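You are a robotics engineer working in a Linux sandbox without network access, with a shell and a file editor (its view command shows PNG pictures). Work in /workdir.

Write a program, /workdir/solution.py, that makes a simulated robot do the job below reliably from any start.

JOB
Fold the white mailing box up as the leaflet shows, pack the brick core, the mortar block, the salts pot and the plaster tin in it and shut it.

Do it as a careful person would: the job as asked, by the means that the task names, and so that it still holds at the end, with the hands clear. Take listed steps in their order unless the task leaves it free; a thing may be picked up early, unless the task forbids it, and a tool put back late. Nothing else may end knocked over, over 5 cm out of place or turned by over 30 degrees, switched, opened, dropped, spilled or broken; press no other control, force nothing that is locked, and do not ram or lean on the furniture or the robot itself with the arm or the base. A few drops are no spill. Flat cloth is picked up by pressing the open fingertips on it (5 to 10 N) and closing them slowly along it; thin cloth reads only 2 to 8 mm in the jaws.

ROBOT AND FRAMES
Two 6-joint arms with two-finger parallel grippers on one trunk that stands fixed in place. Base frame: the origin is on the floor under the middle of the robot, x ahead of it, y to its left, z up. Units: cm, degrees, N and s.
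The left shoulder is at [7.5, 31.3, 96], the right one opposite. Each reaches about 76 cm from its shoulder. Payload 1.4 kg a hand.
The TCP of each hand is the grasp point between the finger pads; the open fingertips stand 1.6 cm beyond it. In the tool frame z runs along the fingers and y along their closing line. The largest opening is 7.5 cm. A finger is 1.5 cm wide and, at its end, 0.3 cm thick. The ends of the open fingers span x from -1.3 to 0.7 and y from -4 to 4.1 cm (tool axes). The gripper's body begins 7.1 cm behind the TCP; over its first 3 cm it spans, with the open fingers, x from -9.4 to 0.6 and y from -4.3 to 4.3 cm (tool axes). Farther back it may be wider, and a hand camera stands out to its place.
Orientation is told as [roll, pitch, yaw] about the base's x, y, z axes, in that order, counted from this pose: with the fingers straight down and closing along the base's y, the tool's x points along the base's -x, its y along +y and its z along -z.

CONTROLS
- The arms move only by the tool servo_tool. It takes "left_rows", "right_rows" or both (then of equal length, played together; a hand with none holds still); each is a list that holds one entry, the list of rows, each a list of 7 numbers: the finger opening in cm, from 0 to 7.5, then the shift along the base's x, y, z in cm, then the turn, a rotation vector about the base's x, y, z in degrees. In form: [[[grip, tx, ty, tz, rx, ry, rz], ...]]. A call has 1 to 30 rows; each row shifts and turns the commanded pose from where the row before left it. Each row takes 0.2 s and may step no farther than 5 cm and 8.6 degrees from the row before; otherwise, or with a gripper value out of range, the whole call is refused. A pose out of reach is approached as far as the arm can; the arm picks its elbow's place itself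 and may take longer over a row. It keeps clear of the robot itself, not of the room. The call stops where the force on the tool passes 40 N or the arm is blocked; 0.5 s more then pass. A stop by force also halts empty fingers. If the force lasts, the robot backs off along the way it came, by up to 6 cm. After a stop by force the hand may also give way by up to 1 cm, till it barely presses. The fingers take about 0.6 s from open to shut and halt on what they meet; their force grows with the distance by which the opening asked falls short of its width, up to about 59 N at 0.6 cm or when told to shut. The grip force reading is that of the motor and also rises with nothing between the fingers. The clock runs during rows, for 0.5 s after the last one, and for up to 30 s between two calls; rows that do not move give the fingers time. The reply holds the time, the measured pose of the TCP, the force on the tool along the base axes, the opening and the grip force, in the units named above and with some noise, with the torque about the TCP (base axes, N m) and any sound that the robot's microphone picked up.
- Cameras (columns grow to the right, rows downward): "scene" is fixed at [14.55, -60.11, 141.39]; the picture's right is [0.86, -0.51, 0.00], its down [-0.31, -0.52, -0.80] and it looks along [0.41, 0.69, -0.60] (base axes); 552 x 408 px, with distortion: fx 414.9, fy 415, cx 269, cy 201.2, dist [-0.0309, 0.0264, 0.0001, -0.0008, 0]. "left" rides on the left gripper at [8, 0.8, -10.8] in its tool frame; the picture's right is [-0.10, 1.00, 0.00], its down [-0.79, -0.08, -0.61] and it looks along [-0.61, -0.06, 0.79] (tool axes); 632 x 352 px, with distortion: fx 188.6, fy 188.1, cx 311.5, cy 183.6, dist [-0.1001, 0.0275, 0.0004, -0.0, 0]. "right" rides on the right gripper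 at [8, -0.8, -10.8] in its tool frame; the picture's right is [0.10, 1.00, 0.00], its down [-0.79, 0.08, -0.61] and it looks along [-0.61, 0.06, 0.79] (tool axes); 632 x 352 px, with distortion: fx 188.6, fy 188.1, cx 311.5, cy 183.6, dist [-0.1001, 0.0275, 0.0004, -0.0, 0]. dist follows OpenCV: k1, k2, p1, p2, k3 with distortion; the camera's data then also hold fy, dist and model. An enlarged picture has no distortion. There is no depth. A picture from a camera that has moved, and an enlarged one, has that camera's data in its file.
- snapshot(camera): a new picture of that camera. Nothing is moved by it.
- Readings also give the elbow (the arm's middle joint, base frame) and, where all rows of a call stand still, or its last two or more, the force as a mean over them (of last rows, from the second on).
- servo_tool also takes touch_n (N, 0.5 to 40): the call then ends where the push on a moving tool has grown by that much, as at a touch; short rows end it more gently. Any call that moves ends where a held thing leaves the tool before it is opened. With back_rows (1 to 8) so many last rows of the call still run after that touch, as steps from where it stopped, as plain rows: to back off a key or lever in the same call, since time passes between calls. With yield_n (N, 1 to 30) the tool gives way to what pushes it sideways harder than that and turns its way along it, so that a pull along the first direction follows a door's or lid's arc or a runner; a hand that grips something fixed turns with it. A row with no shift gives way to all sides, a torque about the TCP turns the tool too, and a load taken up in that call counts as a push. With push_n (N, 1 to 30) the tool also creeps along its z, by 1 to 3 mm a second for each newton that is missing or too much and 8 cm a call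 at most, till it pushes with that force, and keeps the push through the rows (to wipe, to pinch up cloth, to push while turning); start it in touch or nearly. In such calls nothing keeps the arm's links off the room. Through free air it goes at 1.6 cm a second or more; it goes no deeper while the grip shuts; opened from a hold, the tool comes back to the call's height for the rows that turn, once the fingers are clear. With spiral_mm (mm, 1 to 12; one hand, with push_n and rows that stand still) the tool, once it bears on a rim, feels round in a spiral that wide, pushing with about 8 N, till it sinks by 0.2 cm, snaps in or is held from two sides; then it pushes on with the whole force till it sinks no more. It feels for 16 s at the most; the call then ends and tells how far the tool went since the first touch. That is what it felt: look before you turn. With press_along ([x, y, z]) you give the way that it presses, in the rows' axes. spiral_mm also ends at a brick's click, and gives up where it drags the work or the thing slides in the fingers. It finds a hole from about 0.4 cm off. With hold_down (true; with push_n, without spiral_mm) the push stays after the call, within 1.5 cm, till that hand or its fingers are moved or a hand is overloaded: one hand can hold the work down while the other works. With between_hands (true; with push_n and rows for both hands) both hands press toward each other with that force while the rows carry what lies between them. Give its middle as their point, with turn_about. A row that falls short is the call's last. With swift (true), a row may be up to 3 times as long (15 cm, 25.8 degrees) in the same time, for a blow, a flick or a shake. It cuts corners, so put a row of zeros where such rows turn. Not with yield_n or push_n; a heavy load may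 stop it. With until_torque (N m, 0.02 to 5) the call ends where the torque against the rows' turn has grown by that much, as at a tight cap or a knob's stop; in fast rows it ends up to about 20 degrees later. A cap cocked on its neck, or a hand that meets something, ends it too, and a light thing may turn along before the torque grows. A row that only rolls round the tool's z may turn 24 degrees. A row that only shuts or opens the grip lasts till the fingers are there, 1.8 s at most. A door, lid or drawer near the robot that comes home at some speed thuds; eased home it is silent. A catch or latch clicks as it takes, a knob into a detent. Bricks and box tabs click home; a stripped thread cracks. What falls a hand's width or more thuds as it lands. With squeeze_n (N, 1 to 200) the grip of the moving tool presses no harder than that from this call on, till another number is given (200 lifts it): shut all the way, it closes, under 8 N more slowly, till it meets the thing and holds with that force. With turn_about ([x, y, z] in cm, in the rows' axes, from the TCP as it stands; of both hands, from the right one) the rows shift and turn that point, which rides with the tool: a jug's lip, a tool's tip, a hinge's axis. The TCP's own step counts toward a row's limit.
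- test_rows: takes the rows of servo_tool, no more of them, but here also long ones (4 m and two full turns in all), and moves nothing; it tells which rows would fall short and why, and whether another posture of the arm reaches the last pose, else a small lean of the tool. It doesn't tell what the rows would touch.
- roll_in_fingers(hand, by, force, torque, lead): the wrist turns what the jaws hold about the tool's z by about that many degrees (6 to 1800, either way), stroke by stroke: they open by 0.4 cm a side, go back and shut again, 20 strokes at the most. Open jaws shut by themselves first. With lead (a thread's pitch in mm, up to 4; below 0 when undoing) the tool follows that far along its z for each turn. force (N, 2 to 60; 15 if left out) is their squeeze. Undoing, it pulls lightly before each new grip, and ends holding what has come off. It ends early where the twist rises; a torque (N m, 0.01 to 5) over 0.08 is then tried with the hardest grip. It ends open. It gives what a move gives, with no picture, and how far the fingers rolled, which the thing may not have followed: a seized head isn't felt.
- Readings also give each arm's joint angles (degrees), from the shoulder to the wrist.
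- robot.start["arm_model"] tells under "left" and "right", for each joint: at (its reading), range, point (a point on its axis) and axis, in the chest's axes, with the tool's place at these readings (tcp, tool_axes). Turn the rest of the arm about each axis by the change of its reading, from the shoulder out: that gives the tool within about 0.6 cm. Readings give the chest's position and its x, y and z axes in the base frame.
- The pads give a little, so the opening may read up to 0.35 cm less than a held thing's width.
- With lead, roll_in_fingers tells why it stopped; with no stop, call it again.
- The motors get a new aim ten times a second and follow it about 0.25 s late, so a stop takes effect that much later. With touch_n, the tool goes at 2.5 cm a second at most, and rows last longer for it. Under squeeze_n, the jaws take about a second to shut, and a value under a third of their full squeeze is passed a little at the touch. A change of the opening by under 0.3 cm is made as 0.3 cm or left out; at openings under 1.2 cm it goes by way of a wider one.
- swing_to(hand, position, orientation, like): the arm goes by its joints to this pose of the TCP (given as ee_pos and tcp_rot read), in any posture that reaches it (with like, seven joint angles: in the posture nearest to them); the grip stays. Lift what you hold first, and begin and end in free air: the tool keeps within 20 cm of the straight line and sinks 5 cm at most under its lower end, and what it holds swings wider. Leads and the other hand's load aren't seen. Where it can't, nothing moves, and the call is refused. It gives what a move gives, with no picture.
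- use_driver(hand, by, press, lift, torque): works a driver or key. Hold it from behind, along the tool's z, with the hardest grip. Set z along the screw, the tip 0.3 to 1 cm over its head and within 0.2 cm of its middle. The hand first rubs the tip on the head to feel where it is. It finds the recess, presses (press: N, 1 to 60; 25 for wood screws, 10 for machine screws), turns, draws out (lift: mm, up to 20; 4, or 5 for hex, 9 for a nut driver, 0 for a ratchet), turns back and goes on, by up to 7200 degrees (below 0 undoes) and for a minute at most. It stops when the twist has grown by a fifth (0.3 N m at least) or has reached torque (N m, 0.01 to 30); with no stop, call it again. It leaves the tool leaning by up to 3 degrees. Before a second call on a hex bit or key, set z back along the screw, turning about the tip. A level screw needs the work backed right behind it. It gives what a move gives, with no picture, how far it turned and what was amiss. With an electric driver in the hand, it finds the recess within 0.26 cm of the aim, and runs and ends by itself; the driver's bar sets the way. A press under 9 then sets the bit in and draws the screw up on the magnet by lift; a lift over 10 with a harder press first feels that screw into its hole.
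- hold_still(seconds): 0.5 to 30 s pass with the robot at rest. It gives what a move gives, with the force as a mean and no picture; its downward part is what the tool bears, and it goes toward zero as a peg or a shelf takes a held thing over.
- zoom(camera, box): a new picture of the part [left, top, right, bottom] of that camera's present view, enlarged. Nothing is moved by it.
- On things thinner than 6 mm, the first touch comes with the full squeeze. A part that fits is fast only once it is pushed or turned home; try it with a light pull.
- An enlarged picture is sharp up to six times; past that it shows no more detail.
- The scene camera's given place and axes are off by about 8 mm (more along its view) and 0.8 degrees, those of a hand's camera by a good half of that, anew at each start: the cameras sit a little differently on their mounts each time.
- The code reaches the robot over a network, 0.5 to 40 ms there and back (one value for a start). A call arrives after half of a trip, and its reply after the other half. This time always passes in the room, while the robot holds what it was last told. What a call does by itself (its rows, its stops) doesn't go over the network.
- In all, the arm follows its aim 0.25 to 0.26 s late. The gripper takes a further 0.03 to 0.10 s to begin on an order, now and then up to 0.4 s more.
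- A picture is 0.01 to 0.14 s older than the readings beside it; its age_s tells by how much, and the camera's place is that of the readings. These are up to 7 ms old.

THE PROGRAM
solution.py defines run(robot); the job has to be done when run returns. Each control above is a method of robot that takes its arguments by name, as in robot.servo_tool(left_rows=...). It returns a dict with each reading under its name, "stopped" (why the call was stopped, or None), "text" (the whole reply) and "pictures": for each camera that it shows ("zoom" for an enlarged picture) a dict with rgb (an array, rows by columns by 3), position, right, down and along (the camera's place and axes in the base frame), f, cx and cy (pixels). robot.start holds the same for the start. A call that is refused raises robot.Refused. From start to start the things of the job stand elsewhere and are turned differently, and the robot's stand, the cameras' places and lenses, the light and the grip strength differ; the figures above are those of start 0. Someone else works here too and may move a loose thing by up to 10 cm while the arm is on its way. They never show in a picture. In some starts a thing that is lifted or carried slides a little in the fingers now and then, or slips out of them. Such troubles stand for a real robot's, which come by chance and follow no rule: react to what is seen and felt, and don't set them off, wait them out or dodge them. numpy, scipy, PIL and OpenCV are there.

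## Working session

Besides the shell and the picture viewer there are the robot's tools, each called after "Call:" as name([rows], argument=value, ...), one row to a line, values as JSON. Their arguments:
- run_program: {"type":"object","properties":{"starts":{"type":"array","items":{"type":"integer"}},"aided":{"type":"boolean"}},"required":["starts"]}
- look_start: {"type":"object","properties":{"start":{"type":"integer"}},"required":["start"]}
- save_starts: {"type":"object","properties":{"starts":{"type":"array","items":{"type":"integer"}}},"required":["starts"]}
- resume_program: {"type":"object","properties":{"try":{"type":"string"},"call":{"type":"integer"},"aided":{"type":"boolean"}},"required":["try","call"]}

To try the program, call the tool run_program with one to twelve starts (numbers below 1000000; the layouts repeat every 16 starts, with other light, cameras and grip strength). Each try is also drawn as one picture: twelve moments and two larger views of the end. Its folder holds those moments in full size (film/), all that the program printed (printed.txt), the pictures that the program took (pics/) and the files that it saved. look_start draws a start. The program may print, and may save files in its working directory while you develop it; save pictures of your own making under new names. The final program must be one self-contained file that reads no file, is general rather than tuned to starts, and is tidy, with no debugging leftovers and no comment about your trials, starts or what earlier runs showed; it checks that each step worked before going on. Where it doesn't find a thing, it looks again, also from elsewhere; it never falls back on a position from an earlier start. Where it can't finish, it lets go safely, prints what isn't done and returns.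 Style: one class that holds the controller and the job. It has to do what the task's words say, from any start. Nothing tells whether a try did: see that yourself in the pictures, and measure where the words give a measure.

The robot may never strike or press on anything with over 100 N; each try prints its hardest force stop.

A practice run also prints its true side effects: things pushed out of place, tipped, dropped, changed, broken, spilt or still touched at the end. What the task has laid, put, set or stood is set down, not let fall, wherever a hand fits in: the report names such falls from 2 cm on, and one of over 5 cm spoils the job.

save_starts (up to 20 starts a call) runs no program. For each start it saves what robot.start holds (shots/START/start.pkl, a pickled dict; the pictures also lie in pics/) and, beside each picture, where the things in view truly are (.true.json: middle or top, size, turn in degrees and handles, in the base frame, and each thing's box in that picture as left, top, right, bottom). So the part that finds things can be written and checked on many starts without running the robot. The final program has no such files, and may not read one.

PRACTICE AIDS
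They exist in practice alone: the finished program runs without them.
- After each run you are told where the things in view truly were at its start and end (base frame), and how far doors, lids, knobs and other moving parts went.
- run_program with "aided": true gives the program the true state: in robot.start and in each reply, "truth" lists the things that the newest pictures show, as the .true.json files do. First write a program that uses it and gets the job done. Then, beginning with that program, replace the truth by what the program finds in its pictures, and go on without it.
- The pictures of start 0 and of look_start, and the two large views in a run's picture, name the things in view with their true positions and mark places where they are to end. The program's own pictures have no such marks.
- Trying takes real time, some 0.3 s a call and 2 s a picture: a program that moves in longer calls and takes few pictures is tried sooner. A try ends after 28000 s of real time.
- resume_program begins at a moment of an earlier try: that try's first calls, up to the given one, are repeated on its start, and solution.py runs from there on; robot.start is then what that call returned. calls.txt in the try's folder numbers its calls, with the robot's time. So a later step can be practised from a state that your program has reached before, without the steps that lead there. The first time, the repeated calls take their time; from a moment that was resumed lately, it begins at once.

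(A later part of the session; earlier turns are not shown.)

```bash
cd /workdir; cat src/a_head.py
```

```text
"""Folds the white mailing box, packs the four samples in it and shuts it.

One model holds the flat-pack box (a tree of hinged panels) and the errors of
both arms and all cameras. It is fitted to the card's outline in the pictures
after every step. Each step is a family of hand paths, from which a search
picks the one that keeps farthest from all limits and obstacles.

Units are cm, degrees and N. On the flat card, u runs across the side walls
and v towards the lid.
"""
import re
from collections import Counter, namedtuple
from contextlib import contextmanager, suppress

import cv2
import numpy as np
from scipy.ndimage import map_coordinates
from scipy.spatial.transform import Rotation

HANDS = ("left", "right")
CAMERAS = ("scene",) + HANDS
OTHER = {"left": "right", "right": "left"}
X, Y, UP = np.eye(3)
NONE = np.zeros(3)
TABLE = 74.0


# ---------------------------------------------------------------- geometry

def vec(*parts):
    return np.stack(np.broadcast_arrays(*parts), -1).astype(float)


def times(amount, direction):
    return np.asarray(amount, float)[..., None] * direction


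def dot(a, b):
    return np.einsum("...i,...i->...", a, b)


def length(v):
    return np.sqrt(dot(v, v))


def unit(v):
    return v / (length(v)[..., None] + 1e-12)


def sin(angle):
    return np.sin(np.radians(angle))


def cos(angle):
    return np.cos(np.radians(angle))


def atan(y, x):
    return np.degrees(np.arctan2(y, x))


def turn(axis, angle=1.0):
    """Rotation matrices for the rotation vectors axis * angle."""
    w = np.radians(times(angle, np.asarray(axis, float)))
    return Rotation.from_rotvec(w.reshape(-1, 3)).as_matrix().reshape(w.shape + (3,))


def rotvec(R):
    w = Rotation.from_matrix(R.reshape(-1, 3, 3)).as_rotvec()
    return np.degrees(w).reshape(R.shape[:-1])


def apply(R, v):
    return np.einsum("...ij,...j->...i", R, v)


def inverse(R):
    return np.swapaxes(R, -1, -2)


def axes(x, y, z):
    return np.stack(np.broadcast_arrays(x, y, z), -1)


# ---------------------------------------------------------------- the arms

DOWN = np.diag([-1.0, 1.0, -1.0])
MOUNT = {"left": np.array([6.0, 30.0, 96.0]), "right": np.array([6.0, -30.0, 96.0])}
SHOULDER, UPPER, FORE, CRANK, WRIST, HAND, OFFSET = 2.0, 26.4, 25.23, 13.77, 7.37, 16.65, 4.4
LOWEST = np.array([-148.0, -88.0, 27.0, -88.0, -88.0, -118.0])
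HIGHEST = np.array([148.0, 118.0, 175.0, 88.0, 88.0, 118.0])
SERVO_GIVE = np.degrees(0.01 / np.array([80, 80, 80, 10, 10, 10]))  # degrees per N cm
LINK_GIVE = np.array([0, 0.0007, 0.0014, 0.004, 0.0055, 0])
FRICTION = np.array([0.3, 0.78, 0.55, 0.45, 0.5, 0.4])  # how far a joint trails its aim
TIP = 1.6
OPEN = 7.5


def arm_links(hand, q):
    """Origins and axes of upper arm, forearm, wrist and tool, and the joints' points and axes."""
    swing, lift, elbow, pitch, yaw, roll = np.moveaxis(q, -1, 0)
    out = vec(cos(swing), sin(swing), 0)
    side = np.cross(UP, out)
    upper, fore, wrist, across = (
        times(sin(a), out) + times(cos(a), UP)
        for a in (lift, lift + elbow - CRANK, lift + elbow + pitch, lift + elbow + pitch - 90))
    at_shoulder = MOUNT[hand] + SHOULDER * out
    at_elbow = at_shoulder + UPPER * upper
    at_wrist = at_elbow + FORE * fore
    at_hand = at_wrist + WRIST * wrist
    z = times(cos(yaw), wrist) + times(sin(yaw), side)
    x = times(-cos(roll), across) + times(sin(roll), np.cross(across, z))
    origins = np.stack([at_shoulder, at_elbow, at_wrist, at_hand + HAND * z + OFFSET * x], -2)
    frames = [axes(a, side, np.cross(a, side)) for a in (upper, fore, wrist)]
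    frames = np.stack(frames + [axes(x, np.cross(z, x), z)], -3)
    points = np.stack([MOUNT[hand] + 0 * out, at_shoulder, at_elbow, at_wrist, at_hand, at_hand], -2)
    return origins, frames, points, np.stack([UP + 0 * out, side, side, side, across, z], -2)


def tool_pose(hand, q):
    origins, frames = arm_links(hand, q)[:2]
    return origins[..., 3, :], frames[..., 3, :, :]


def arm_joints(hand, p, R):
    """Joint angles for a tool pose. Beyond reach, the elbow angle runs past straight."""
    x, z = R[..., 0], R[..., 2]
    at_hand = p - HAND * z - OFFSET * x - MOUNT[hand]
    swing = atan(at_hand[..., 1], at_hand[..., 0])
    out = vec(cos(swing), sin(swing), 0)
    lean = atan(dot(z, out), -z[..., 2])
    yaw = np.degrees(np.arcsin(np.clip(dot(z, np.cross(UP, out)), -1, 1)))
    across = times(cos(lean), out) + times(sin(lean), UP)
    roll = atan(dot(x, np.cross(across, z)), -dot(x, across))
    ahead = dot(at_hand, out) - SHOULDER - WRIST * sin(lean)
    above = at_hand[..., 2] + WRIST * cos(lean)
    span = np.hypot(ahead, above)
    bend = np.degrees(np.arccos(np.clip((span ** 2 - UPPER ** 2 - FORE ** 2) / (2 * UPPER * FORE), -1, 1)))
    lift = atan(ahead, above) - atan(FORE * sin(bend), UPPER + FORE * cos(bend))
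    elbow = bend + CRANK - 3 * np.maximum(span - UPPER - FORE, 0)
    return vec(swing, lift, elbow, 180 - lean - lift - elbow, yaw, roll)


def joint_load(hand, q, force):
    """Joint torques with which the fingertips push with this force."""
    origins, frames, points, hinges = arm_links(hand, q)
    tip = origins[..., 3, :] + TIP * frames[..., 3, :, 2]
    return dot(np.cross(hinges, tip[..., None, :] - points), force[..., None, :])


def own_weight(hand, q):
    """Torques that the arm's weight puts on its joints 2 to 5, in about N m."""
    origins, _, points, hinges = arm_links(hand, q)
    ends = np.concatenate([points[..., 1:5, :], origins[..., 3:, :]], -2)
    centres = (ends[..., :-1, :] + ends[..., 1:, :]) / 2
    masses = np.triu(np.tile([0.14, 0.1, 0.08, 0.07], (4, 1)))
    levers = masses @ centres - masses.sum(1)[:, None] * points[..., 1:5, :]
    return dot(np.cross(levers, -UP), hinges[..., 1:5, :])


def trunk_room(points):
    """How far points are from the robot's platform and trunk."""
    x, y, z = np.moveaxis(points, -1, 0)
    beyond = np.array([[x - 16.1, np.maximum(z - 88, 79.5 - z)], [x - 9, np.abs(y) - 9]])
    return (np.hypot(*np.maximum(beyond, 0).swapaxes(0, 1)) + np.minimum(beyond.max(1), 0)).min(0)


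def arm_balls():
    """Balls that fill the arm: link, x, y, z, radius and the way that they move as the jaws open."""
    rods = [(0, (6, 0, 0), (26, 0, 0), 4.6, 4), (1, (1, 0, 6), (26, 0, -1), 3.7, 7),
            (2, (1.7, 0, -2.3), (7.2, 0, 6.6), 3.5, 3), (2, (0, -1.8, 0.4), (0, 1.8, 0.4), 3.4, 2),
            (3, (-4.4, 0, -17), (-4.4, 0, -11), 3.0, 3), (3, (4, 0, -11.5), (9.3, 0, -11.9), 1.9, 3)]
    rods += [(3, (x, -4.8, -8.2), (x, 4.8, -8.2), 1.5, 5) for x in (-8.2, -4.4, -0.6)]
    balls = [(link, *at, r, 0) for link, a, b, r, n in rods for at in np.linspace(a, b, n)]
    slices = [(-5.8, -8.4, 1.2, 4), (-4, -5.4, 0.9, 4), (-2.6, -4.0, 0.62, 4), (-1.4, -3.0, 0.42, 4),
              (-0.3, -2.1, 0.28, 3), (0.6, -1.35, 0.2, 3), (1.45, -0.5, 0.15, 2)]
    balls += [(3, x, jaw * r, z, r, jaw) for z, heel, r, n in slices
              for x in np.linspace(0.65 - r, heel, n) for jaw in (1, -1)]
    return np.array(balls)


BALLS = arm_balls()
LINK, RADIUS = BALLS[:, 0].astype(int), BALLS[:, 4]
FROM_TIP = np.where(LINK == 3, np.minimum(TIP - BALLS[:, 3], 14), 14)
CAMERA_BALLS = (LINK == 3) & (BALLS[:, 1] > 3)
BULK = (RADIUS > 0.8) | (FROM_TIP < 0.5)

# A pose of one hand, the force that it is to push with, its speed in cm a
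# row, the state of the box with the panels that the fingers may touch, a
# direction in which it doesn't matter where the fingertips come to lie, and
# whether the pose stays where it is if the box is moved.
Way = namedtuple("Way", "p R gap force step box touch loose fixed", defaults=(0.0, NONE, 3.0, None, (), NONE, False))
MOST_LAG = 9.3  # a hand that trails its command by more counts as blocked
FIRM = 32.0  # a force reading that keeps well under the one at which the robot stops


# ---------------------------------------------------------------- the box

HALF = 0.14  # of the card's thickness
Panel = namedtuple("Panel", "parent hinge outward outline")


def box_panels():
    def whole(half):
        return half + [(-u, v) for u, v in half[::-1]]

    panels = {
        "base": Panel(None, (0, 0), (0, 1), whole([(10.15, -7.67), (10.15, 7.67)])),
        "front": Panel("base", (0, -7.67), (0, -1), whole([(10.25, -13.15), (10.25, -7.67)])),
        "top": Panel("front", (0, -13.15), (0, -1), whole([(9.83, -13.78), (9.85, -13.15)])),
        "inner": Panel("top", (0, -13.78), (0, -1), whole(
            [(3.85, -19.1), (4.1, -19.4), (7.1, -19.4), (7.35, -19.1), (9.55, -19.1), (9.83, -13.78)])),
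        "back": Panel("base", (0, 7.67), (0, 1), whole([(10.15, 7.67), (10.15, 13.17)])),
        "lid": Panel("back", (0, 13.17), (0, 1), whole([(9.77, 13.17), (9.77, 27.46)])),
        "flap": Panel("lid", (0, 27.46), (0, 1), whole([(9.2, 27.46), (8.05, 32.25)])),
    }
    for tag, s in (("+", 1), ("-", -1)):
        wall = [(10.15, -7.4), (15.62, -7.4), (15.62, 7.3), (10.15, 7.3)]
        ear = [(10.5, 7.3), (15.41, 7.3), (15.41, 11.3), (14.42, 13.3), (10.5, 13.3)]
        wing = [(9.77, 13.8), (10.6, 14), (11.5, 14.55), (12.5, 15.65), (13.5, 17.15),
                (14.35, 18.95), (14.35, 25.05), (9.77, 26.85)]
        panels["side" + tag] = Panel("base", (10.15 * s, 0), (s, 0), [(u * s, v) for u, v in wall])
        panels["wing" + tag] = Panel("lid", (9.77 * s, 22), (s, 0), [(u * s, v) for u, v in wing])
        for end, t in (("front", -1), ("back", 1)):
            panels[end + " ear" + tag] = Panel("side" + tag, (12.95 * s, 7.3 * t), (0, t),
                                               [(u * s, v * t) for u, v in ear])
    return panels


PANELS = box_panels()
NAMES = list(PANELS)
CARD = range(len(NAMES))
# The state of the box: x, y, z, two small tilts, its heading and then each crease's angle.
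POSE = [0, 1, 5]
CREASE = {name: 6 + k for k, name in enumerate(NAMES)}
EARS = {side: [name for name in NAMES if PANELS[name].parent == side] for side in ("side+", "side-")}
LOCKED = {"front": 90, "top": 84, "inner": 96, "side+": 90, "side-": 90, "front ear+": 90, "front ear-": 90}  # by the tabs


def box_frames(box):
    """Axes and origin of each panel: they map a point of the flat card into the room."""
    placed = {None: (turn(UP, box[5]) @ turn([box[3], box[4], 0]), box[:3])}
    for name, panel in PANELS.items():
        R, origin = placed[panel.parent]
        hinge = np.array([*panel.hinge, 0])
        fold = turn(np.cross([*panel.outward, 0], UP), box[CREASE[name]])
        placed[name] = R @ fold, origin + R @ (hinge - fold @ hinge)
    return np.array([placed[n][0] for n in NAMES]), np.array([placed[n][1] for n in NAMES])


def card_tables():
    """Points along all edges and creases, a map of the flat card, and which crease moves which panel."""
    points, outward, owner = [], [], []
    chart = np.full((600, 400), -1, np.int16)
    for k, panel in enumerate(PANELS.values()):
        corners = np.array(panel.outline)
        cv2.fillPoly(chart, [np.int32(np.round((corners + (20, 24)) * 10))], k)
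        for a, b in zip(corners, np.roll(corners, -1, 0)):
            if panel.parent and ((a + b) / 2 - panel.hinge) @ panel.outward < 0.01:
                continue
            normal = unit(np.cross([*(b - a), 0], UP))
            normal *= np.sign(normal[:2] @ (a + b - 2 * corners.mean(0)))
            count = int(length(b - a) / 0.45)
            for i in range(count):
                points.append([*(a + (b - a) * (i + 0.5) / count), 0])
                outward.append(normal)
                owner.append(k)
    moves = np.eye(len(NAMES), dtype=bool)
    for k, name in enumerate(NAMES):
        if PANELS[name].parent:
            moves[k] |= moves[NAMES.index(PANELS[name].parent)]
    return np.array(points), np.array(outward), np.array(owner), chart, moves


def panel_at(points):
    """The panel under each point of the flat card, or -1."""
    at = np.clip((points[..., :2] + (20.05, 24.05)) * 10, 0, (399, 599)).astype(int)
    return CHART[at[..., 1], at[..., 0]]


def edges_of(box):
    """Points on all edges of the box in this state."""
    R, origin = box_frames(box)
    return apply(R[EDGE_OWNER], EDGE_POINTS) + origin[EDGE_OWNER]


EDGE_POINTS, EDGE_OUTWARD, EDGE_OWNER, CHART, MOVES = card_tables()
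FLUTED = np.abs(EDGE_OUTWARD[:, 0]) > 0.4  # edges that are cut across the flutes look brown
FLUTED &= panel_at(EDGE_POINTS + 0.3 * EDGE_OUTWARD) < 0
BOUNDS = {k: (np.array([*np.min(PANELS[NAMES[k]].outline, 0), -HALF]),
              np.array([*np.max(PANELS[NAMES[k]].outline, 0), HALF])) for k in CARD}

# The samples' widths and heights, and places for them on the box's floor.
SIZES = {"brick core": (4.4, 2.9), "mortar block": (4.0, 2.8), "salts pot": (4.4, 3.0), "plaster tin": (5.2, 2.6)}
SQUARE = ("mortar block",)
# Their tops' brightness, red over blue and lack of green, as logarithms against the table's.
COLOURS = {"brick core": (0.1, 0.59, 0.17), "mortar block": (0.65, -0.14, -0.08),
           "salts pot": (0.35, -0.8, 0.06), "plaster tin": (0.8, -0.29, -0.02)}
LEAFLET = 15.2, 21.2, 26.2  # a top corner of it: behind, beside and above the middle of its foot
SPOTS = np.array([(-5.8, 3.0), (-2.2, -1.8), (2.2, 3.0), (5.8, -1.8)])

# The estimated state. Of an arm: joint offsets, its mount, the sag of its links, its camera's mount.
ARM = {"left": slice(0, 22), "right": slice(22, 44)}
SCENE, BOX = slice(44, 50), slice(50, 56 + len(NAMES))
ARM_MEAN = [0] * 10 + [-0.6, 0] + [0.06, 0.2, 0.6, 0.9] + [0] * 6
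ARM_SPREAD = [2.5] * 6 + [0.5] * 6 + [0.15, 0.25, 0.6, 0.6] + [0.35] * 3 + [0.5] * 3


# ---------------------------------------------------------------- cameras

COARSE = 4  # pixels to a ray

# Points on the card's edges, the way off the card and cm a pixel there, their panels, whether the
# tint rises and whether it falls along that way, and how far before and behind the point it does.
Outline = namedtuple("Outline", "points away size owner rise fall half")

# A state, its covariance and, by panel, how many points of the outline were and weren't found where it puts them.
Belief = namedtuple("Belief", "state spread hits misses")


def project(picture, position, R, points):
    """Pixels of points for a camera at this pose. Points far off its axis get a pixel outside."""
    local = (points - position) @ R
    ahead = local[..., 2] > 0.42 * length(local)
    depth = np.where(ahead, local[..., 2], 1e3)
    x, y = local[..., 0] / depth, local[..., 1] / depth
    k1, k2, p1, p2, k3 = picture.get("dist", np.zeros(5))
    r2 = x * x + y * y
    scale = 1 + r2 * (k1 + r2 * (k2 + r2 * k3))
    column = picture["cx"] + picture["f"] * (x * scale + 2 * p1 * x * y + p2 * (r2 + 2 * x * x))
    row = picture["cy"] + picture.get("fy", picture["f"]) * (y * scale + p1 * (r2 + 2 * y * y) + 2 * p2 * x * y)
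    return np.where(ahead[..., None], vec(column, row), -1e4)


def sample(image, pixels):
    return map_coordinates(image, [pixels[..., 1], pixels[..., 0]], order=1, cval=np.nan)


def sample_all(image, pixels):
    return np.stack([sample(image[..., i], pixels) for i in range(3)], -1)


def stated_pose(picture):
    R = axes(picture["right"], picture["down"], picture["along"])
    return np.asarray(picture["position"], float), Rotation.from_matrix(R).as_matrix()


def shake(picture):
    """How far a camera may be off the model in one picture: more on an arm that pushes or is stretched out."""
    stretched = max(40 - picture["joints"][picture["camera"]][2], 0) if picture["camera"] in HANDS else 0
    return (picture["shake"] + stretched) * np.array([0.07] * 3 + [0.15] * 3)


def cast(frames, eye, rays, panels=CARD):
    """How far each ray goes till it meets one of these panels."""
    nearest = np.full(rays.shape[:-1], np.inf)
    for k in panels:
        start, along = (eye - frames[1][k]) @ frames[0][k], rays @ frames[0][k]
        far = -start[2] / (along[..., 2] + 1e-12)
        hit = (panel_at(start + times(far, along)) == k) & (far > 0) & (far < nearest)
        nearest[hit] = far[hit]
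    return nearest


def landing(eye, rays):
    """Where rays meet the plane of the table."""
    return eye + times((eye[2] - TABLE) / np.maximum(-rays[..., 2], 1e-3), rays)


def grid(*spans):
    """All points with these coordinates."""
    return vec(*np.meshgrid(*spans)).reshape(-1, len(spans))


def moved_by(name):
    return MOVES[:, NAMES.index(name)]


def amiss(belief, panels, share):
    """Whether too much of these panels' outline isn't where a belief puts it."""
    return belief.misses[panels].sum() > max(8, share * belief.hits[panels].sum())


def unease(slack):
    """Below 1 while there is room to spare, and rising steeply when there is none."""
    short = np.minimum(slack, 0)
    return np.exp(-np.maximum(slack, 0)) - short + short ** 2 / 2


def slid(box, shift, angle):
    """The rotation and the offset that take points along as the box is shifted and turned on the table."""
    R = turn(UP, angle)
    return R, box[:3] + shift - apply(R, box[:3])


# A way to do a step: its cost, its hands with their families and settings, and how the box is slid first.
Plan = namedtuple("Plan", "cost roles settings slide")


class Setback(Exception):
    """A step went wrong in a way that a new look and a new try may mend."""


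class Unfinished(Exception):
    """The job can't be finished."""
```

```bash
cd /workdir; cat src/b_ctrl.py
```

```text
class BoxPacker:
    """Moves the arms, keeps track of the box and does the job."""

    def __init__(self, robot):
        self.robot = robot
        self.reading = robot.start
        self.random = np.random.default_rng(0)
        self.state = np.zeros(BOX.stop)
        self.state[:44] = ARM_MEAN * 2
        self.state[BOX][:3] = 45, 0, TABLE + HALF
        self.spread = np.diag(np.square(ARM_SPREAD * 2 + [0.8] * 6 + [0.01] * (6 + len(NAMES))))
        self.aim, self.lead, self.now, self.camera_mount = {}, {}, {}, {}
        self.retreat = {hand: [] for hand in HANDS}
        self.held = {hand: None for hand in HANDS}
        self.places, self.headings, self.packed = {}, {}, {}
        self.leaflet, self.table_hue = (np.eye(3), 100 * X), {}
        self.nearest, self.load, self.hold = 0.0, None, None
        self.clicks = 0
        self.tries, self.passed, self.plans = Counter(), set(), {}
        self.elbow_room, self.tried, self.shunned = 0.0, [], []
        for hand in HANDS:
            p, R = self.read_pose(hand)
            eye, view = stated_pose(robot.start["pictures"][hand])
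            self.camera_mount[hand] = R.T @ (eye - p), R.T @ view
            self.take_up(hand, p, R)

    # ------------------------------------------------------------ arm model

    def read_pose(self, hand):
        R = Rotation.from_euler("xyz", self.reading[hand + "_tcp_rot"], degrees=True).as_matrix()
        return np.array(self.reading[hand + "_ee_pos"], float), R @ DOWN

    def read_joints(self, hand):
        return arm_joints(hand, *self.read_pose(hand))

    def joint_error(self, hand, q, errors):
        sag = np.zeros(np.broadcast_shapes(q.shape, errors[..., :6].shape))
        sag[..., 1:5] = errors[..., 12:16] * own_weight(hand, q)
        return errors[..., :6] + sag

    def true_links(self, hand, q, errors=None):
        """Where the links really are when the joints read q."""
        errors = self.state[ARM[hand]] if errors is None else errors
        origins, frames = arm_links(hand, q + self.joint_error(hand, q, errors))[:2]
        tilt = turn(errors[..., None, 9:12])
        return apply(tilt, origins - MOUNT[hand]) + MOUNT[hand] + errors[..., None, 6:9], tilt @ frames

    def true_pose(self, hand, q=None, errors=None):
        origins, frames = self.true_links(hand, self.read_joints(hand) if q is None else q, errors)
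        return origins[..., 3, :], frames[..., 3, :, :]

    def joints_for(self, hand, p, R, force=NONE):
        """The readings at which the tool truly has this pose, and the aim that adds the force."""
        errors = self.state[ARM[hand]]
        untilt = turn(-errors[9:12])
        q = arm_joints(hand, apply(untilt, p - errors[6:9] - MOUNT[hand]) + MOUNT[hand], untilt @ R)
        load = joint_load(hand, q, force)
        q = q - self.joint_error(hand, q - errors[:6], errors) + LINK_GIVE * load
        return q, q + SERVO_GIVE * load

    @staticmethod
    def balls(links, gap, which=slice(None)):
        origins, frames = links[:2]
        local = BALLS[which, 1:4] + times(times(gap, BALLS[which, 5] / 2), Y)
        return origins[..., LINK[which], :] + apply(frames[..., LINK[which], :, :], local)

    # ------------------------------------------------------------ moving

    def call(self, control, **arguments):
        """Use one of the robot's controls, keep its readings and count the tabs that are heard to click home."""
        reply = getattr(self.robot, control)(**arguments)
        self.clicks += reply["text"].count("click")
        if "left_ee_pos" in reply:
            self.reading = reply
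        return reply

    def take_up(self, hand, p, R):
        """Start counting from this commanded pose."""
        self.aim[hand] = p, R
        self.lead[hand] = np.zeros(6)
        gap = min(self.reading[hand + "_finger_gap"], OPEN)
        self.now[hand] = Way(*self.true_pose(hand, arm_joints(hand, p, R)), gap)
        self.retreat[hand] = []

    def play_rows(self, aims, **options):
        """Play (joint aim, opening) rows for one or both hands. Tells what went wrong, if anything."""
        rows, poses = {hand: [] for hand in aims}, {hand: [self.aim[hand]] for hand in aims}
        for i in range(max(map(len, aims.values()))):
            steps = {}
            for hand, wanted in aims.items():
                q, gap = wanted[min(i, len(wanted) - 1)]
                (p0, R0), (p1, R1) = poses[hand][-1], tool_pose(hand, q)
                steps[hand] = float(np.clip(gap, 0, OPEN)), p1 - p0, rotvec(R1 @ R0.T)
            parts = int(max(max(length(d) / 4.95, length(w) / 8.55) for _, d, w in steps.values())) + 1
            for hand, (gap, d, w) in steps.items():
                p, R = poses[hand][-1]
                rows[hand] += [[gap, *(d / parts).tolist(), *(w / parts).tolist()]] * parts
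                poses[hand] += [(p + t * d, turn(w, t) @ R) for t in np.arange(1, parts + 1) / parts]
        for first in range(0, len(rows[hand]), 30):
            self.call("servo_tool", **{hand + "_rows": [each[first:first + 30]] for hand, each in rows.items()}, **options)
            if self.reading["stopped"]:
                self.aim = {hand: self.read_pose(hand) for hand in HANDS}
                return self.reading["stopped"]
            short = re.search(r"\(row (\d+): ([^;)]*)", self.reading["text"])
            last = first + (int(short[1]) if short else 30)
            self.aim.update({hand: each[min(last, len(each) - 1)] for hand, each in poses.items()})
            if short:
                return short[2]
        return None

    def send(self, aims, **options):
        meant = {hand: [(arm_joints(hand, *self.aim[hand]), self.now[hand].gap)] for hand in HANDS}
        trouble = self.play_rows(aims, **options)
        if trouble and "left the tool" in trouble and not any(self.held.values()):
            trouble = self.play_rows({**meant, **{hand: rows[-1:] for hand, rows in aims.items()}}, **options)
        if trouble:
            self.elbow_room += 0.8 * ("other arm" in trouble)
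            self.recover()
            raise Setback(trouble)

    def recover(self):
        """After a stop the commanded poses are in doubt: stop pushing, let go, rise clear and set them anew."""
        self.held = {hand: name if name in SIZES and self.holds(hand) else None for hand, name in self.held.items()}
        gaps = {hand: 0 if self.held[hand] else np.clip(self.reading[hand + "_finger_gap"], 2.5, OPEN) for hand in HANDS}
        self.play_rows({hand: [(self.read_joints(hand), gaps[hand])] * 3 for hand in HANDS})
        for hand in sorted(HANDS, key=lambda hand: -self.read_pose(hand)[0][2]):
            p, R = self.read_pose(hand)
            back = unit(UP - R[:, 2]) * np.clip(TABLE + 16 - p[2], 0, 8)
            self.play_rows({hand: [(arm_joints(hand, p + t * back, R), gaps[hand]) for t in (0.25, 0.5, 0.75, 1)]})
            p, R = self.read_pose(hand)
            try:
                angles = Rotation.from_matrix(R @ DOWN).as_euler("xyz", degrees=True)
                self.call("swing_to", hand=hand, position=p.tolist(), orientation=angles.tolist(),
                          like=list(self.reading[hand + "_joint angles"]))
                self.take_up(hand, p, R)
            except self.robot.Refused:
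                self.take_up(hand, *self.aim[hand])
            self.now[hand] = self.now[hand]._replace(gap=gaps[hand])

    def holds(self, hand):
        return self.reading[hand + "_finger_gap"] > 2

    def with_lead(self, hand, q, aim, gaps):
        """Rows whose aims run ahead of the joints by what friction holds them back."""
        rows = []
        for change, target, gap in zip(np.diff(q, axis=0), aim[1:], gaps[1:]):
            self.lead[hand] = np.clip(self.lead[hand] + 3 * change, -FRICTION, FRICTION)
            rows.append((target + self.lead[hand], gap))
        return rows

    def follow(self, paths, **options):
        """Take each hand through its ways on straight lines."""
        aims = {}
        for hand, ways in paths.items():
            dense = [self.now[hand]]
            for b in ways:
                a = dense[-1]
                w = rotvec(b.R @ a.R.T)
                count = int(max(length(b.p - a.p) / b.step, length(w) / min(2.5 * b.step + 1.5, 7),
                                length(b.force - a.force) / 3, abs(b.gap - a.gap) / (1.2 * b.step))) + 1
                dense += [Way(a.p + t * (b.p - a.p), turn(w, t) @ a.R, a.gap + t * (b.gap - a.gap),
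                              a.force + t * (b.force - a.force)) for t in np.arange(1, count + 1) / count]
            p, R, gaps, force = (np.array([way[i] for way in dense]) for i in range(4))
            aims[hand] = self.with_lead(hand, *self.joints_for(hand, p, R, force), gaps)
            self.now[hand] = ways[-1]
        self.send(aims, **options)

    def miss(self, hand):
        """How far the fingertips are from where they were sent."""
        way, q = self.now[hand], self.read_joints(hand)
        p, R = self.true_pose(hand, q - LINK_GIVE * joint_load(hand, q, way.force))
        return p + TIP * R[:, 2] - way.p - TIP * way.R[:, 2]

    def felt(self, hand):
        """The force with which the fingertips push, from how far the joints trail their aims."""
        q = self.read_joints(hand)
        trail = (arm_joints(hand, *self.aim[hand]) - self.lead[hand] - q) / FRICTION
        per_newton = joint_load(hand, q, np.eye(3)) * SERVO_GIVE / FRICTION
        return np.linalg.lstsq(per_newton.T, trail, rcond=None)[0]

    def bearable(self, hand, way):
        """The way with as much of its force as the hand can give from where it is."""
        shares = np.linspace(1, 0.3, 15)
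        aims = self.joints_for(hand, way.p, way.R, times(shares, way.force))[1]
        lag = length(tool_pose(hand, aims)[0] - self.read_pose(hand)[0])
        return way._replace(force=way.force * shares[np.argmin(np.maximum(lag, MOST_LAG))])

    def settle(self, hand, tolerance=0.12):
        """In free air, nudge the joints that friction has left short."""
        way = self.now[hand]
        q = self.joints_for(hand, way.p, way.R)[0]
        for _ in range(4):
            if length(self.miss(hand)) < tolerance:
                return
            reading = self.read_joints(hand)
            error, strain = q - reading, arm_joints(hand, *self.aim[hand]) - reading
            push = np.sign(error) * np.clip(strain * np.sign(error), 0.8 * FRICTION, 1.8 * FRICTION)
            self.lead[hand] = np.where(np.abs(error) > 0.06, push, 0.5 * strain)
            self.send({hand: [(q + self.lead[hand], way.gap)] * 2})

    def travel(self, hand, way):
        """Go to a pose in free air, by the joints and round whatever is in the way."""
        if not self.held[hand] and self.reading[hand + "_finger_gap"] > self.now[hand].gap + 0.18 and self.reading[hand + "_grip_force"] > 15:
            self.note("snagged", hand, self.reading[hand + "_finger_gap"], self.reading[hand + "_grip_force"])
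            self.withdraw(hand)
        start = self.joints_for(hand, self.now[hand].p, self.now[hand].R)[0]
        goal = self.joints_for(hand, way.p, way.R)[0]
        gaps = self.now[hand].gap, way.gap
        t = np.linspace(0, 1, 20)

        def route(bends, t):
            bulges = np.stack([np.sin(np.pi * t) ** 0.8 * (1 - t), np.sin(np.pi * t) ** 0.8 * t], -1)
            return start + times(t, goal - start) + 2 * np.nan_to_num(bulges) @ bends

        def cost(a):
            bends = np.stack(list(a.values()), -1).reshape(-1, 2, 6)
            q = route(bends, t)
            strain, balls = self.strain(hand, q, q, np.interp(t, (0, 1), gaps), [way._replace(box=None, touch=())])
            excess = sum(np.maximum(part - np.interp(t, (0, 0.2, 0.8, 1), (part[0, 0], 0, 0, part[0, -1])), 0)
                         for part in (strain, self.crowding(balls, self.present_balls(OTHER[hand]))))
            return excess.max(1) + 0.002 * length(bends).sum(1)

        ranges = {(i, j): (-r, r) for i in range(2) for j, r in enumerate((25, 35, 35, 40, 40, 30))}
        best = {name: np.zeros(1) for name in ranges}
        if cost(best)[0] > 0.45:
            shrunk = self.random.normal(size=(150, 12)) * np.linspace(0, 15, 150)[:, None]
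            worst, best = self.search(cost, ranges, 150, seeds=shrunk)
            if worst > 1.6:
                raise Setback("no free way for the %s hand" % hand)
        bends = np.reshape(list(best.values()), (2, 6))
        fine = np.linspace(0, 1, 60)
        p, R = tool_pose(hand, route(bends, fine))
        rows = np.maximum(length(np.diff(p, axis=0)) / 4.2, length(rotvec(R[1:] @ inverse(R[:-1]))) / 7.5)
        done = np.append(0, np.cumsum(rows + 1e-6))
        count = int(done[-1]) + 1
        marks = np.append(np.arange(count) / count, 1 - np.array([0.45, 0.15, 0]) / count) * done[-1]
        t = np.interp(marks, done, fine)
        q = route(bends, t)
        self.now[hand] = way
        self.send({hand: self.with_lead(hand, q, q, np.interp(t, (0, 1), gaps))})

    # ------------------------------------------------------------ planning

    @property
    def box(self):
        return self.state[BOX]

    def folded(self, **angles):
        """The state of the box with some creases at other angles."""
        box = self.box.copy()
        for name, angle in angles.items():
            box[CREASE[name]] = angle
        return box

    def present_balls(self, hand):
        way = self.now[hand]
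        q, aim = self.joints_for(hand, way.p, way.R, way.force)
        return np.stack([self.balls(links, way.gap, BULK)
                         for links in (self.true_links(hand, q), arm_links(hand, aim))])[:, None, None]

    def crowding(self, a, b):
        """How close the arms come, truly and as the controller sees them."""
        a, b = a.astype(np.float32), b.astype(np.float32)
        square = dot(a, a)[..., :, None] + dot(b, b)[..., None, :] - 2 * a @ inverse(b)
        radius = RADIUS[BULK].astype(np.float32)
        gap = (np.sqrt(np.abs(square)) - radius - radius[:, None]).min((0, -2, -1)) - self.elbow_room
        return unease((gap - 1.2) / 1.2) + 3 * np.clip(1.6 - gap, 0, 2)

    def samples(self):
        """The middle of each sample whose place is known."""
        inside = {name: self.on_card("base", *spot) + 1.4 * UP for name, spot in self.packed.items()}
        return {**self.places, **inside}

    def leaflet_room(self, points):
        """How far points are from the leaflet, which leans back from its foot."""
        behind, aside, height = np.moveaxis((points - self.leaflet[1]) @ self.leaflet[0], -1, 0)
        lean, width, top = LEAFLET
        beyond = np.array([lean / top * height - behind - 0.5, np.abs(aside) - width - 0.5, height - top])
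        return np.sqrt((np.maximum(beyond, 0) ** 2).sum(0)) + np.minimum(beyond.max(0), 0)

    def strain(self, hand, q, aim, gap, ways, slide=None):
        """For each candidate and way, how near the arm comes to its limits and to the things."""
        balls = self.balls(self.true_links(hand, q), gap)
        commanded = arm_links(hand, aim)
        aimed = self.balls(commanded, gap, BULK)
        radius = RADIUS + 2.8 * (FROM_TIP < 1) * (self.held[hand] in SIZES)
        margin, scale = 0.15 + 0.05 * FROM_TIP, 0.25 + 0.05 * FROM_TIP
        z = balls[..., 2]
        play = np.minimum(np.minimum(aim, q) - LOWEST, HIGHEST - np.maximum(aim, q)).min(-1)
        total = unease(play / 4 - 0.3) + 4 * np.clip(1.5 - play, 0, 3)
        total += unease((MOST_LAG - length(commanded[0][..., 3, :] - tool_pose(hand, q)[0])) / 1.5)
        total += unease((trunk_room(aimed) - RADIUS[BULK]).min(-1) / 1.2 - 1)
        total += unease(((z - TABLE - RADIUS - margin) / scale)[..., FROM_TIP > 1.5].min(-1))
        total += unease(((self.leaflet_room(balls) - radius - margin) / scale).min(-1) - 0.5)
        for name, place in self.samples().items():
            beside = np.maximum(length(balls[..., :2] - place[:2]) - 2.6, 0)
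            room = (np.hypot(beside, np.maximum(z - place[2] - 1.5, 0)) - radius - margin) / scale
            total += unease(room.min(-1)) * [name not in way.touch for way in ways]
        near = LINK > 0
        points = balls[..., near, :]
        if slide:
            points = (points - slide[1][:, None, None]) @ slide[0][:, None]
        for i, way in enumerate(ways):
            column = slice(None) if len(ways) == 1 else slice(i, i + 1)
            R, origin = box_frames(self.box if way.box is None else way.box)
            slack = 9.0
            for k in CARD:
                low, high = BOUNDS[k]
                if R[k][2, 2] > 0.995 and origin[k][2] < TABLE + 1:
                    continue
                local = (points[:, column] - origin[k]) @ R[k]
                room = (length(local - np.clip(local, low, high)) - (radius + margin)[near]) / scale[near]
                if NAMES[k] in way.touch:
                    room = room[..., FROM_TIP[near] > 5 + (NAMES[k] in ("top", "inner", "front"))]
                slack = np.minimum(slack, room.min(-1))
            total[:, column] += unease(slack)
        return total, np.stack([balls[..., BULK, :], aimed])

    def judge(self, hand, ways, count, slide=None):
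        p, R, gap, force = (np.stack([np.broadcast_to(way[i], (count,) + shape) for way in ways], 1)
                            for i, shape in enumerate([(3,), (3, 3), (), (3,)]))
        if slide:
            fixed = np.array([[way.fixed] for way in ways])
            turned, offset = np.where(fixed[..., None], np.eye(3), slide[0][:, None]), slide[1][:, None] * ~fixed
            p, R, force = apply(turned, p) + offset, turned @ R, apply(turned, force)
        strain, balls = self.strain(hand, *self.joints_for(hand, p, R, force), gap, ways, slide)
        return strain.max(1), balls

    def card_strain(self, box, slide):
        """How near the card comes to the robot and the leaflet, and how far it would push the loose samples."""
        points = edges_of(box)[::3] @ inverse(slide[0]) + slide[1][:, None]
        total = unease(2 * trunk_room(points).min(-1) - 2) + unease(2 * self.leaflet_room(points).min(-1))
        for place in self.places.values():
            total += 0.5 * unease(length(points - place).min(-1) - 2.6)
        return total

    def search(self, cost, ranges, count, rounds=5, seeds=(), finest=0.27):
        """The cheapest setting of some parameters, by sampling ever closer round the best ones."""
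        low, high = np.array(list(ranges.values()), float).T
        tried = self.random.uniform(low, high, (count, len(low)))
        tried[:len(seeds)] = np.reshape(seeds, (-1, len(low)))
        costs = cost(dict(zip(ranges, tried.T)))
        for i in range(rounds - 1):
            keep = np.argsort(costs)[:max(4, int(24 * 0.1 ** (i / (rounds - 2))))]
            parents = tried[self.random.choice(keep, count)]
            scatter = (high - low) * 0.16 * finest ** (i / (rounds - 2))
            fresh = np.clip(parents + self.random.normal(size=parents.shape) * scatter, low, high)
            tried = np.vstack([tried[keep], fresh])
            costs = np.append(costs[keep], cost(dict(zip(ranges, fresh.T))))
        return costs.min(), dict(zip(ranges, tried[costs.argmin()]))

    def choose(self, roles, may_slide=False, like=None, count=200):
        """The best plan for {hand: (build, ranges)}. build(settings) gives the ways and a dislike for them."""
        def own(settings, owner):
            return {name: value for (whose, name), value in settings.items() if whose == owner}

        def cost(settings):
            size = len(next(iter(settings.values())))
            total, balls, boxes, moving, slide = 0, [], [self.box], [], None
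            if may_slide:
                a = own(settings, "box")
                shift = vec(a["x"], a["y"], 0)
                slide = slid(self.box, shift, a["turn"])
                total = dot(shift, shift) / 200 + (a["turn"] / 35) ** 2
                total = total + self.card_strain(self.box, slid(self.box, shift / 2, a["turn"] / 2))
            for old in self.shunned:
                if set(old) <= set(ranges):
                    apart = np.mean([((settings[key] - old[key]) / (np.ptp(ranges[key]) + 1e-3)) ** 2 for key in old], 0)
                    total = total + 2 * np.exp(-apart / 0.03)
            for hand, (build, _) in roles.items():
                ways, dislike = build(own(settings, hand))
                if len(ways) > 18:
                    ways = ways[:4] + [ways[i] for i in np.linspace(5, len(ways) - 3, 13).round().astype(int)] + ways[-1:]
                still = len(ways) < 5 and len(balls) > 0
                swept = [ways[-1]._replace(box=box) for box in moving[2:-2:2]] if still else []
                strain, filled = self.judge(hand, ways + swept, size, slide)
                total = total + strain + dislike
                balls.append(filled[:, :, :len(ways)])
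                moving = [way.box for way in ways if way.box is not None]
                boxes += moving[::-3]
            if len(balls) == 2:
                worker, helper = balls
                if not still:
                    total = total + self.crowding(worker, helper).max(1)
                else:
                    total = total + np.maximum(self.crowding(worker, helper[:, :, -1:]).max(1),
                                               self.crowding(worker[:, :, -1:], helper).max(1))
            return total + np.max([self.card_strain(box, slide or slid(box, NONE, [0])) for box in boxes], 0)

        ranges = {(hand, name): span for hand, (_, spans) in roles.items() for name, span in spans.items()}
        if may_slide:
            ranges.update({("box", "x"): (max(self.nearest - self.box[0], -12), 12), ("box", "y"): (-14, 14),
                           ("box", "turn"): (-40, 40)})
        seeds = [[like.settings.get(hand, {}).get(name, 0) for hand, name in ranges]] if like else ()
        worst, best = self.search(cost, ranges, count, 9 if may_slide else 5, seeds)
        return Plan(worst, roles, {hand: own(best, hand) for hand in roles}, own(best, "box"))
```

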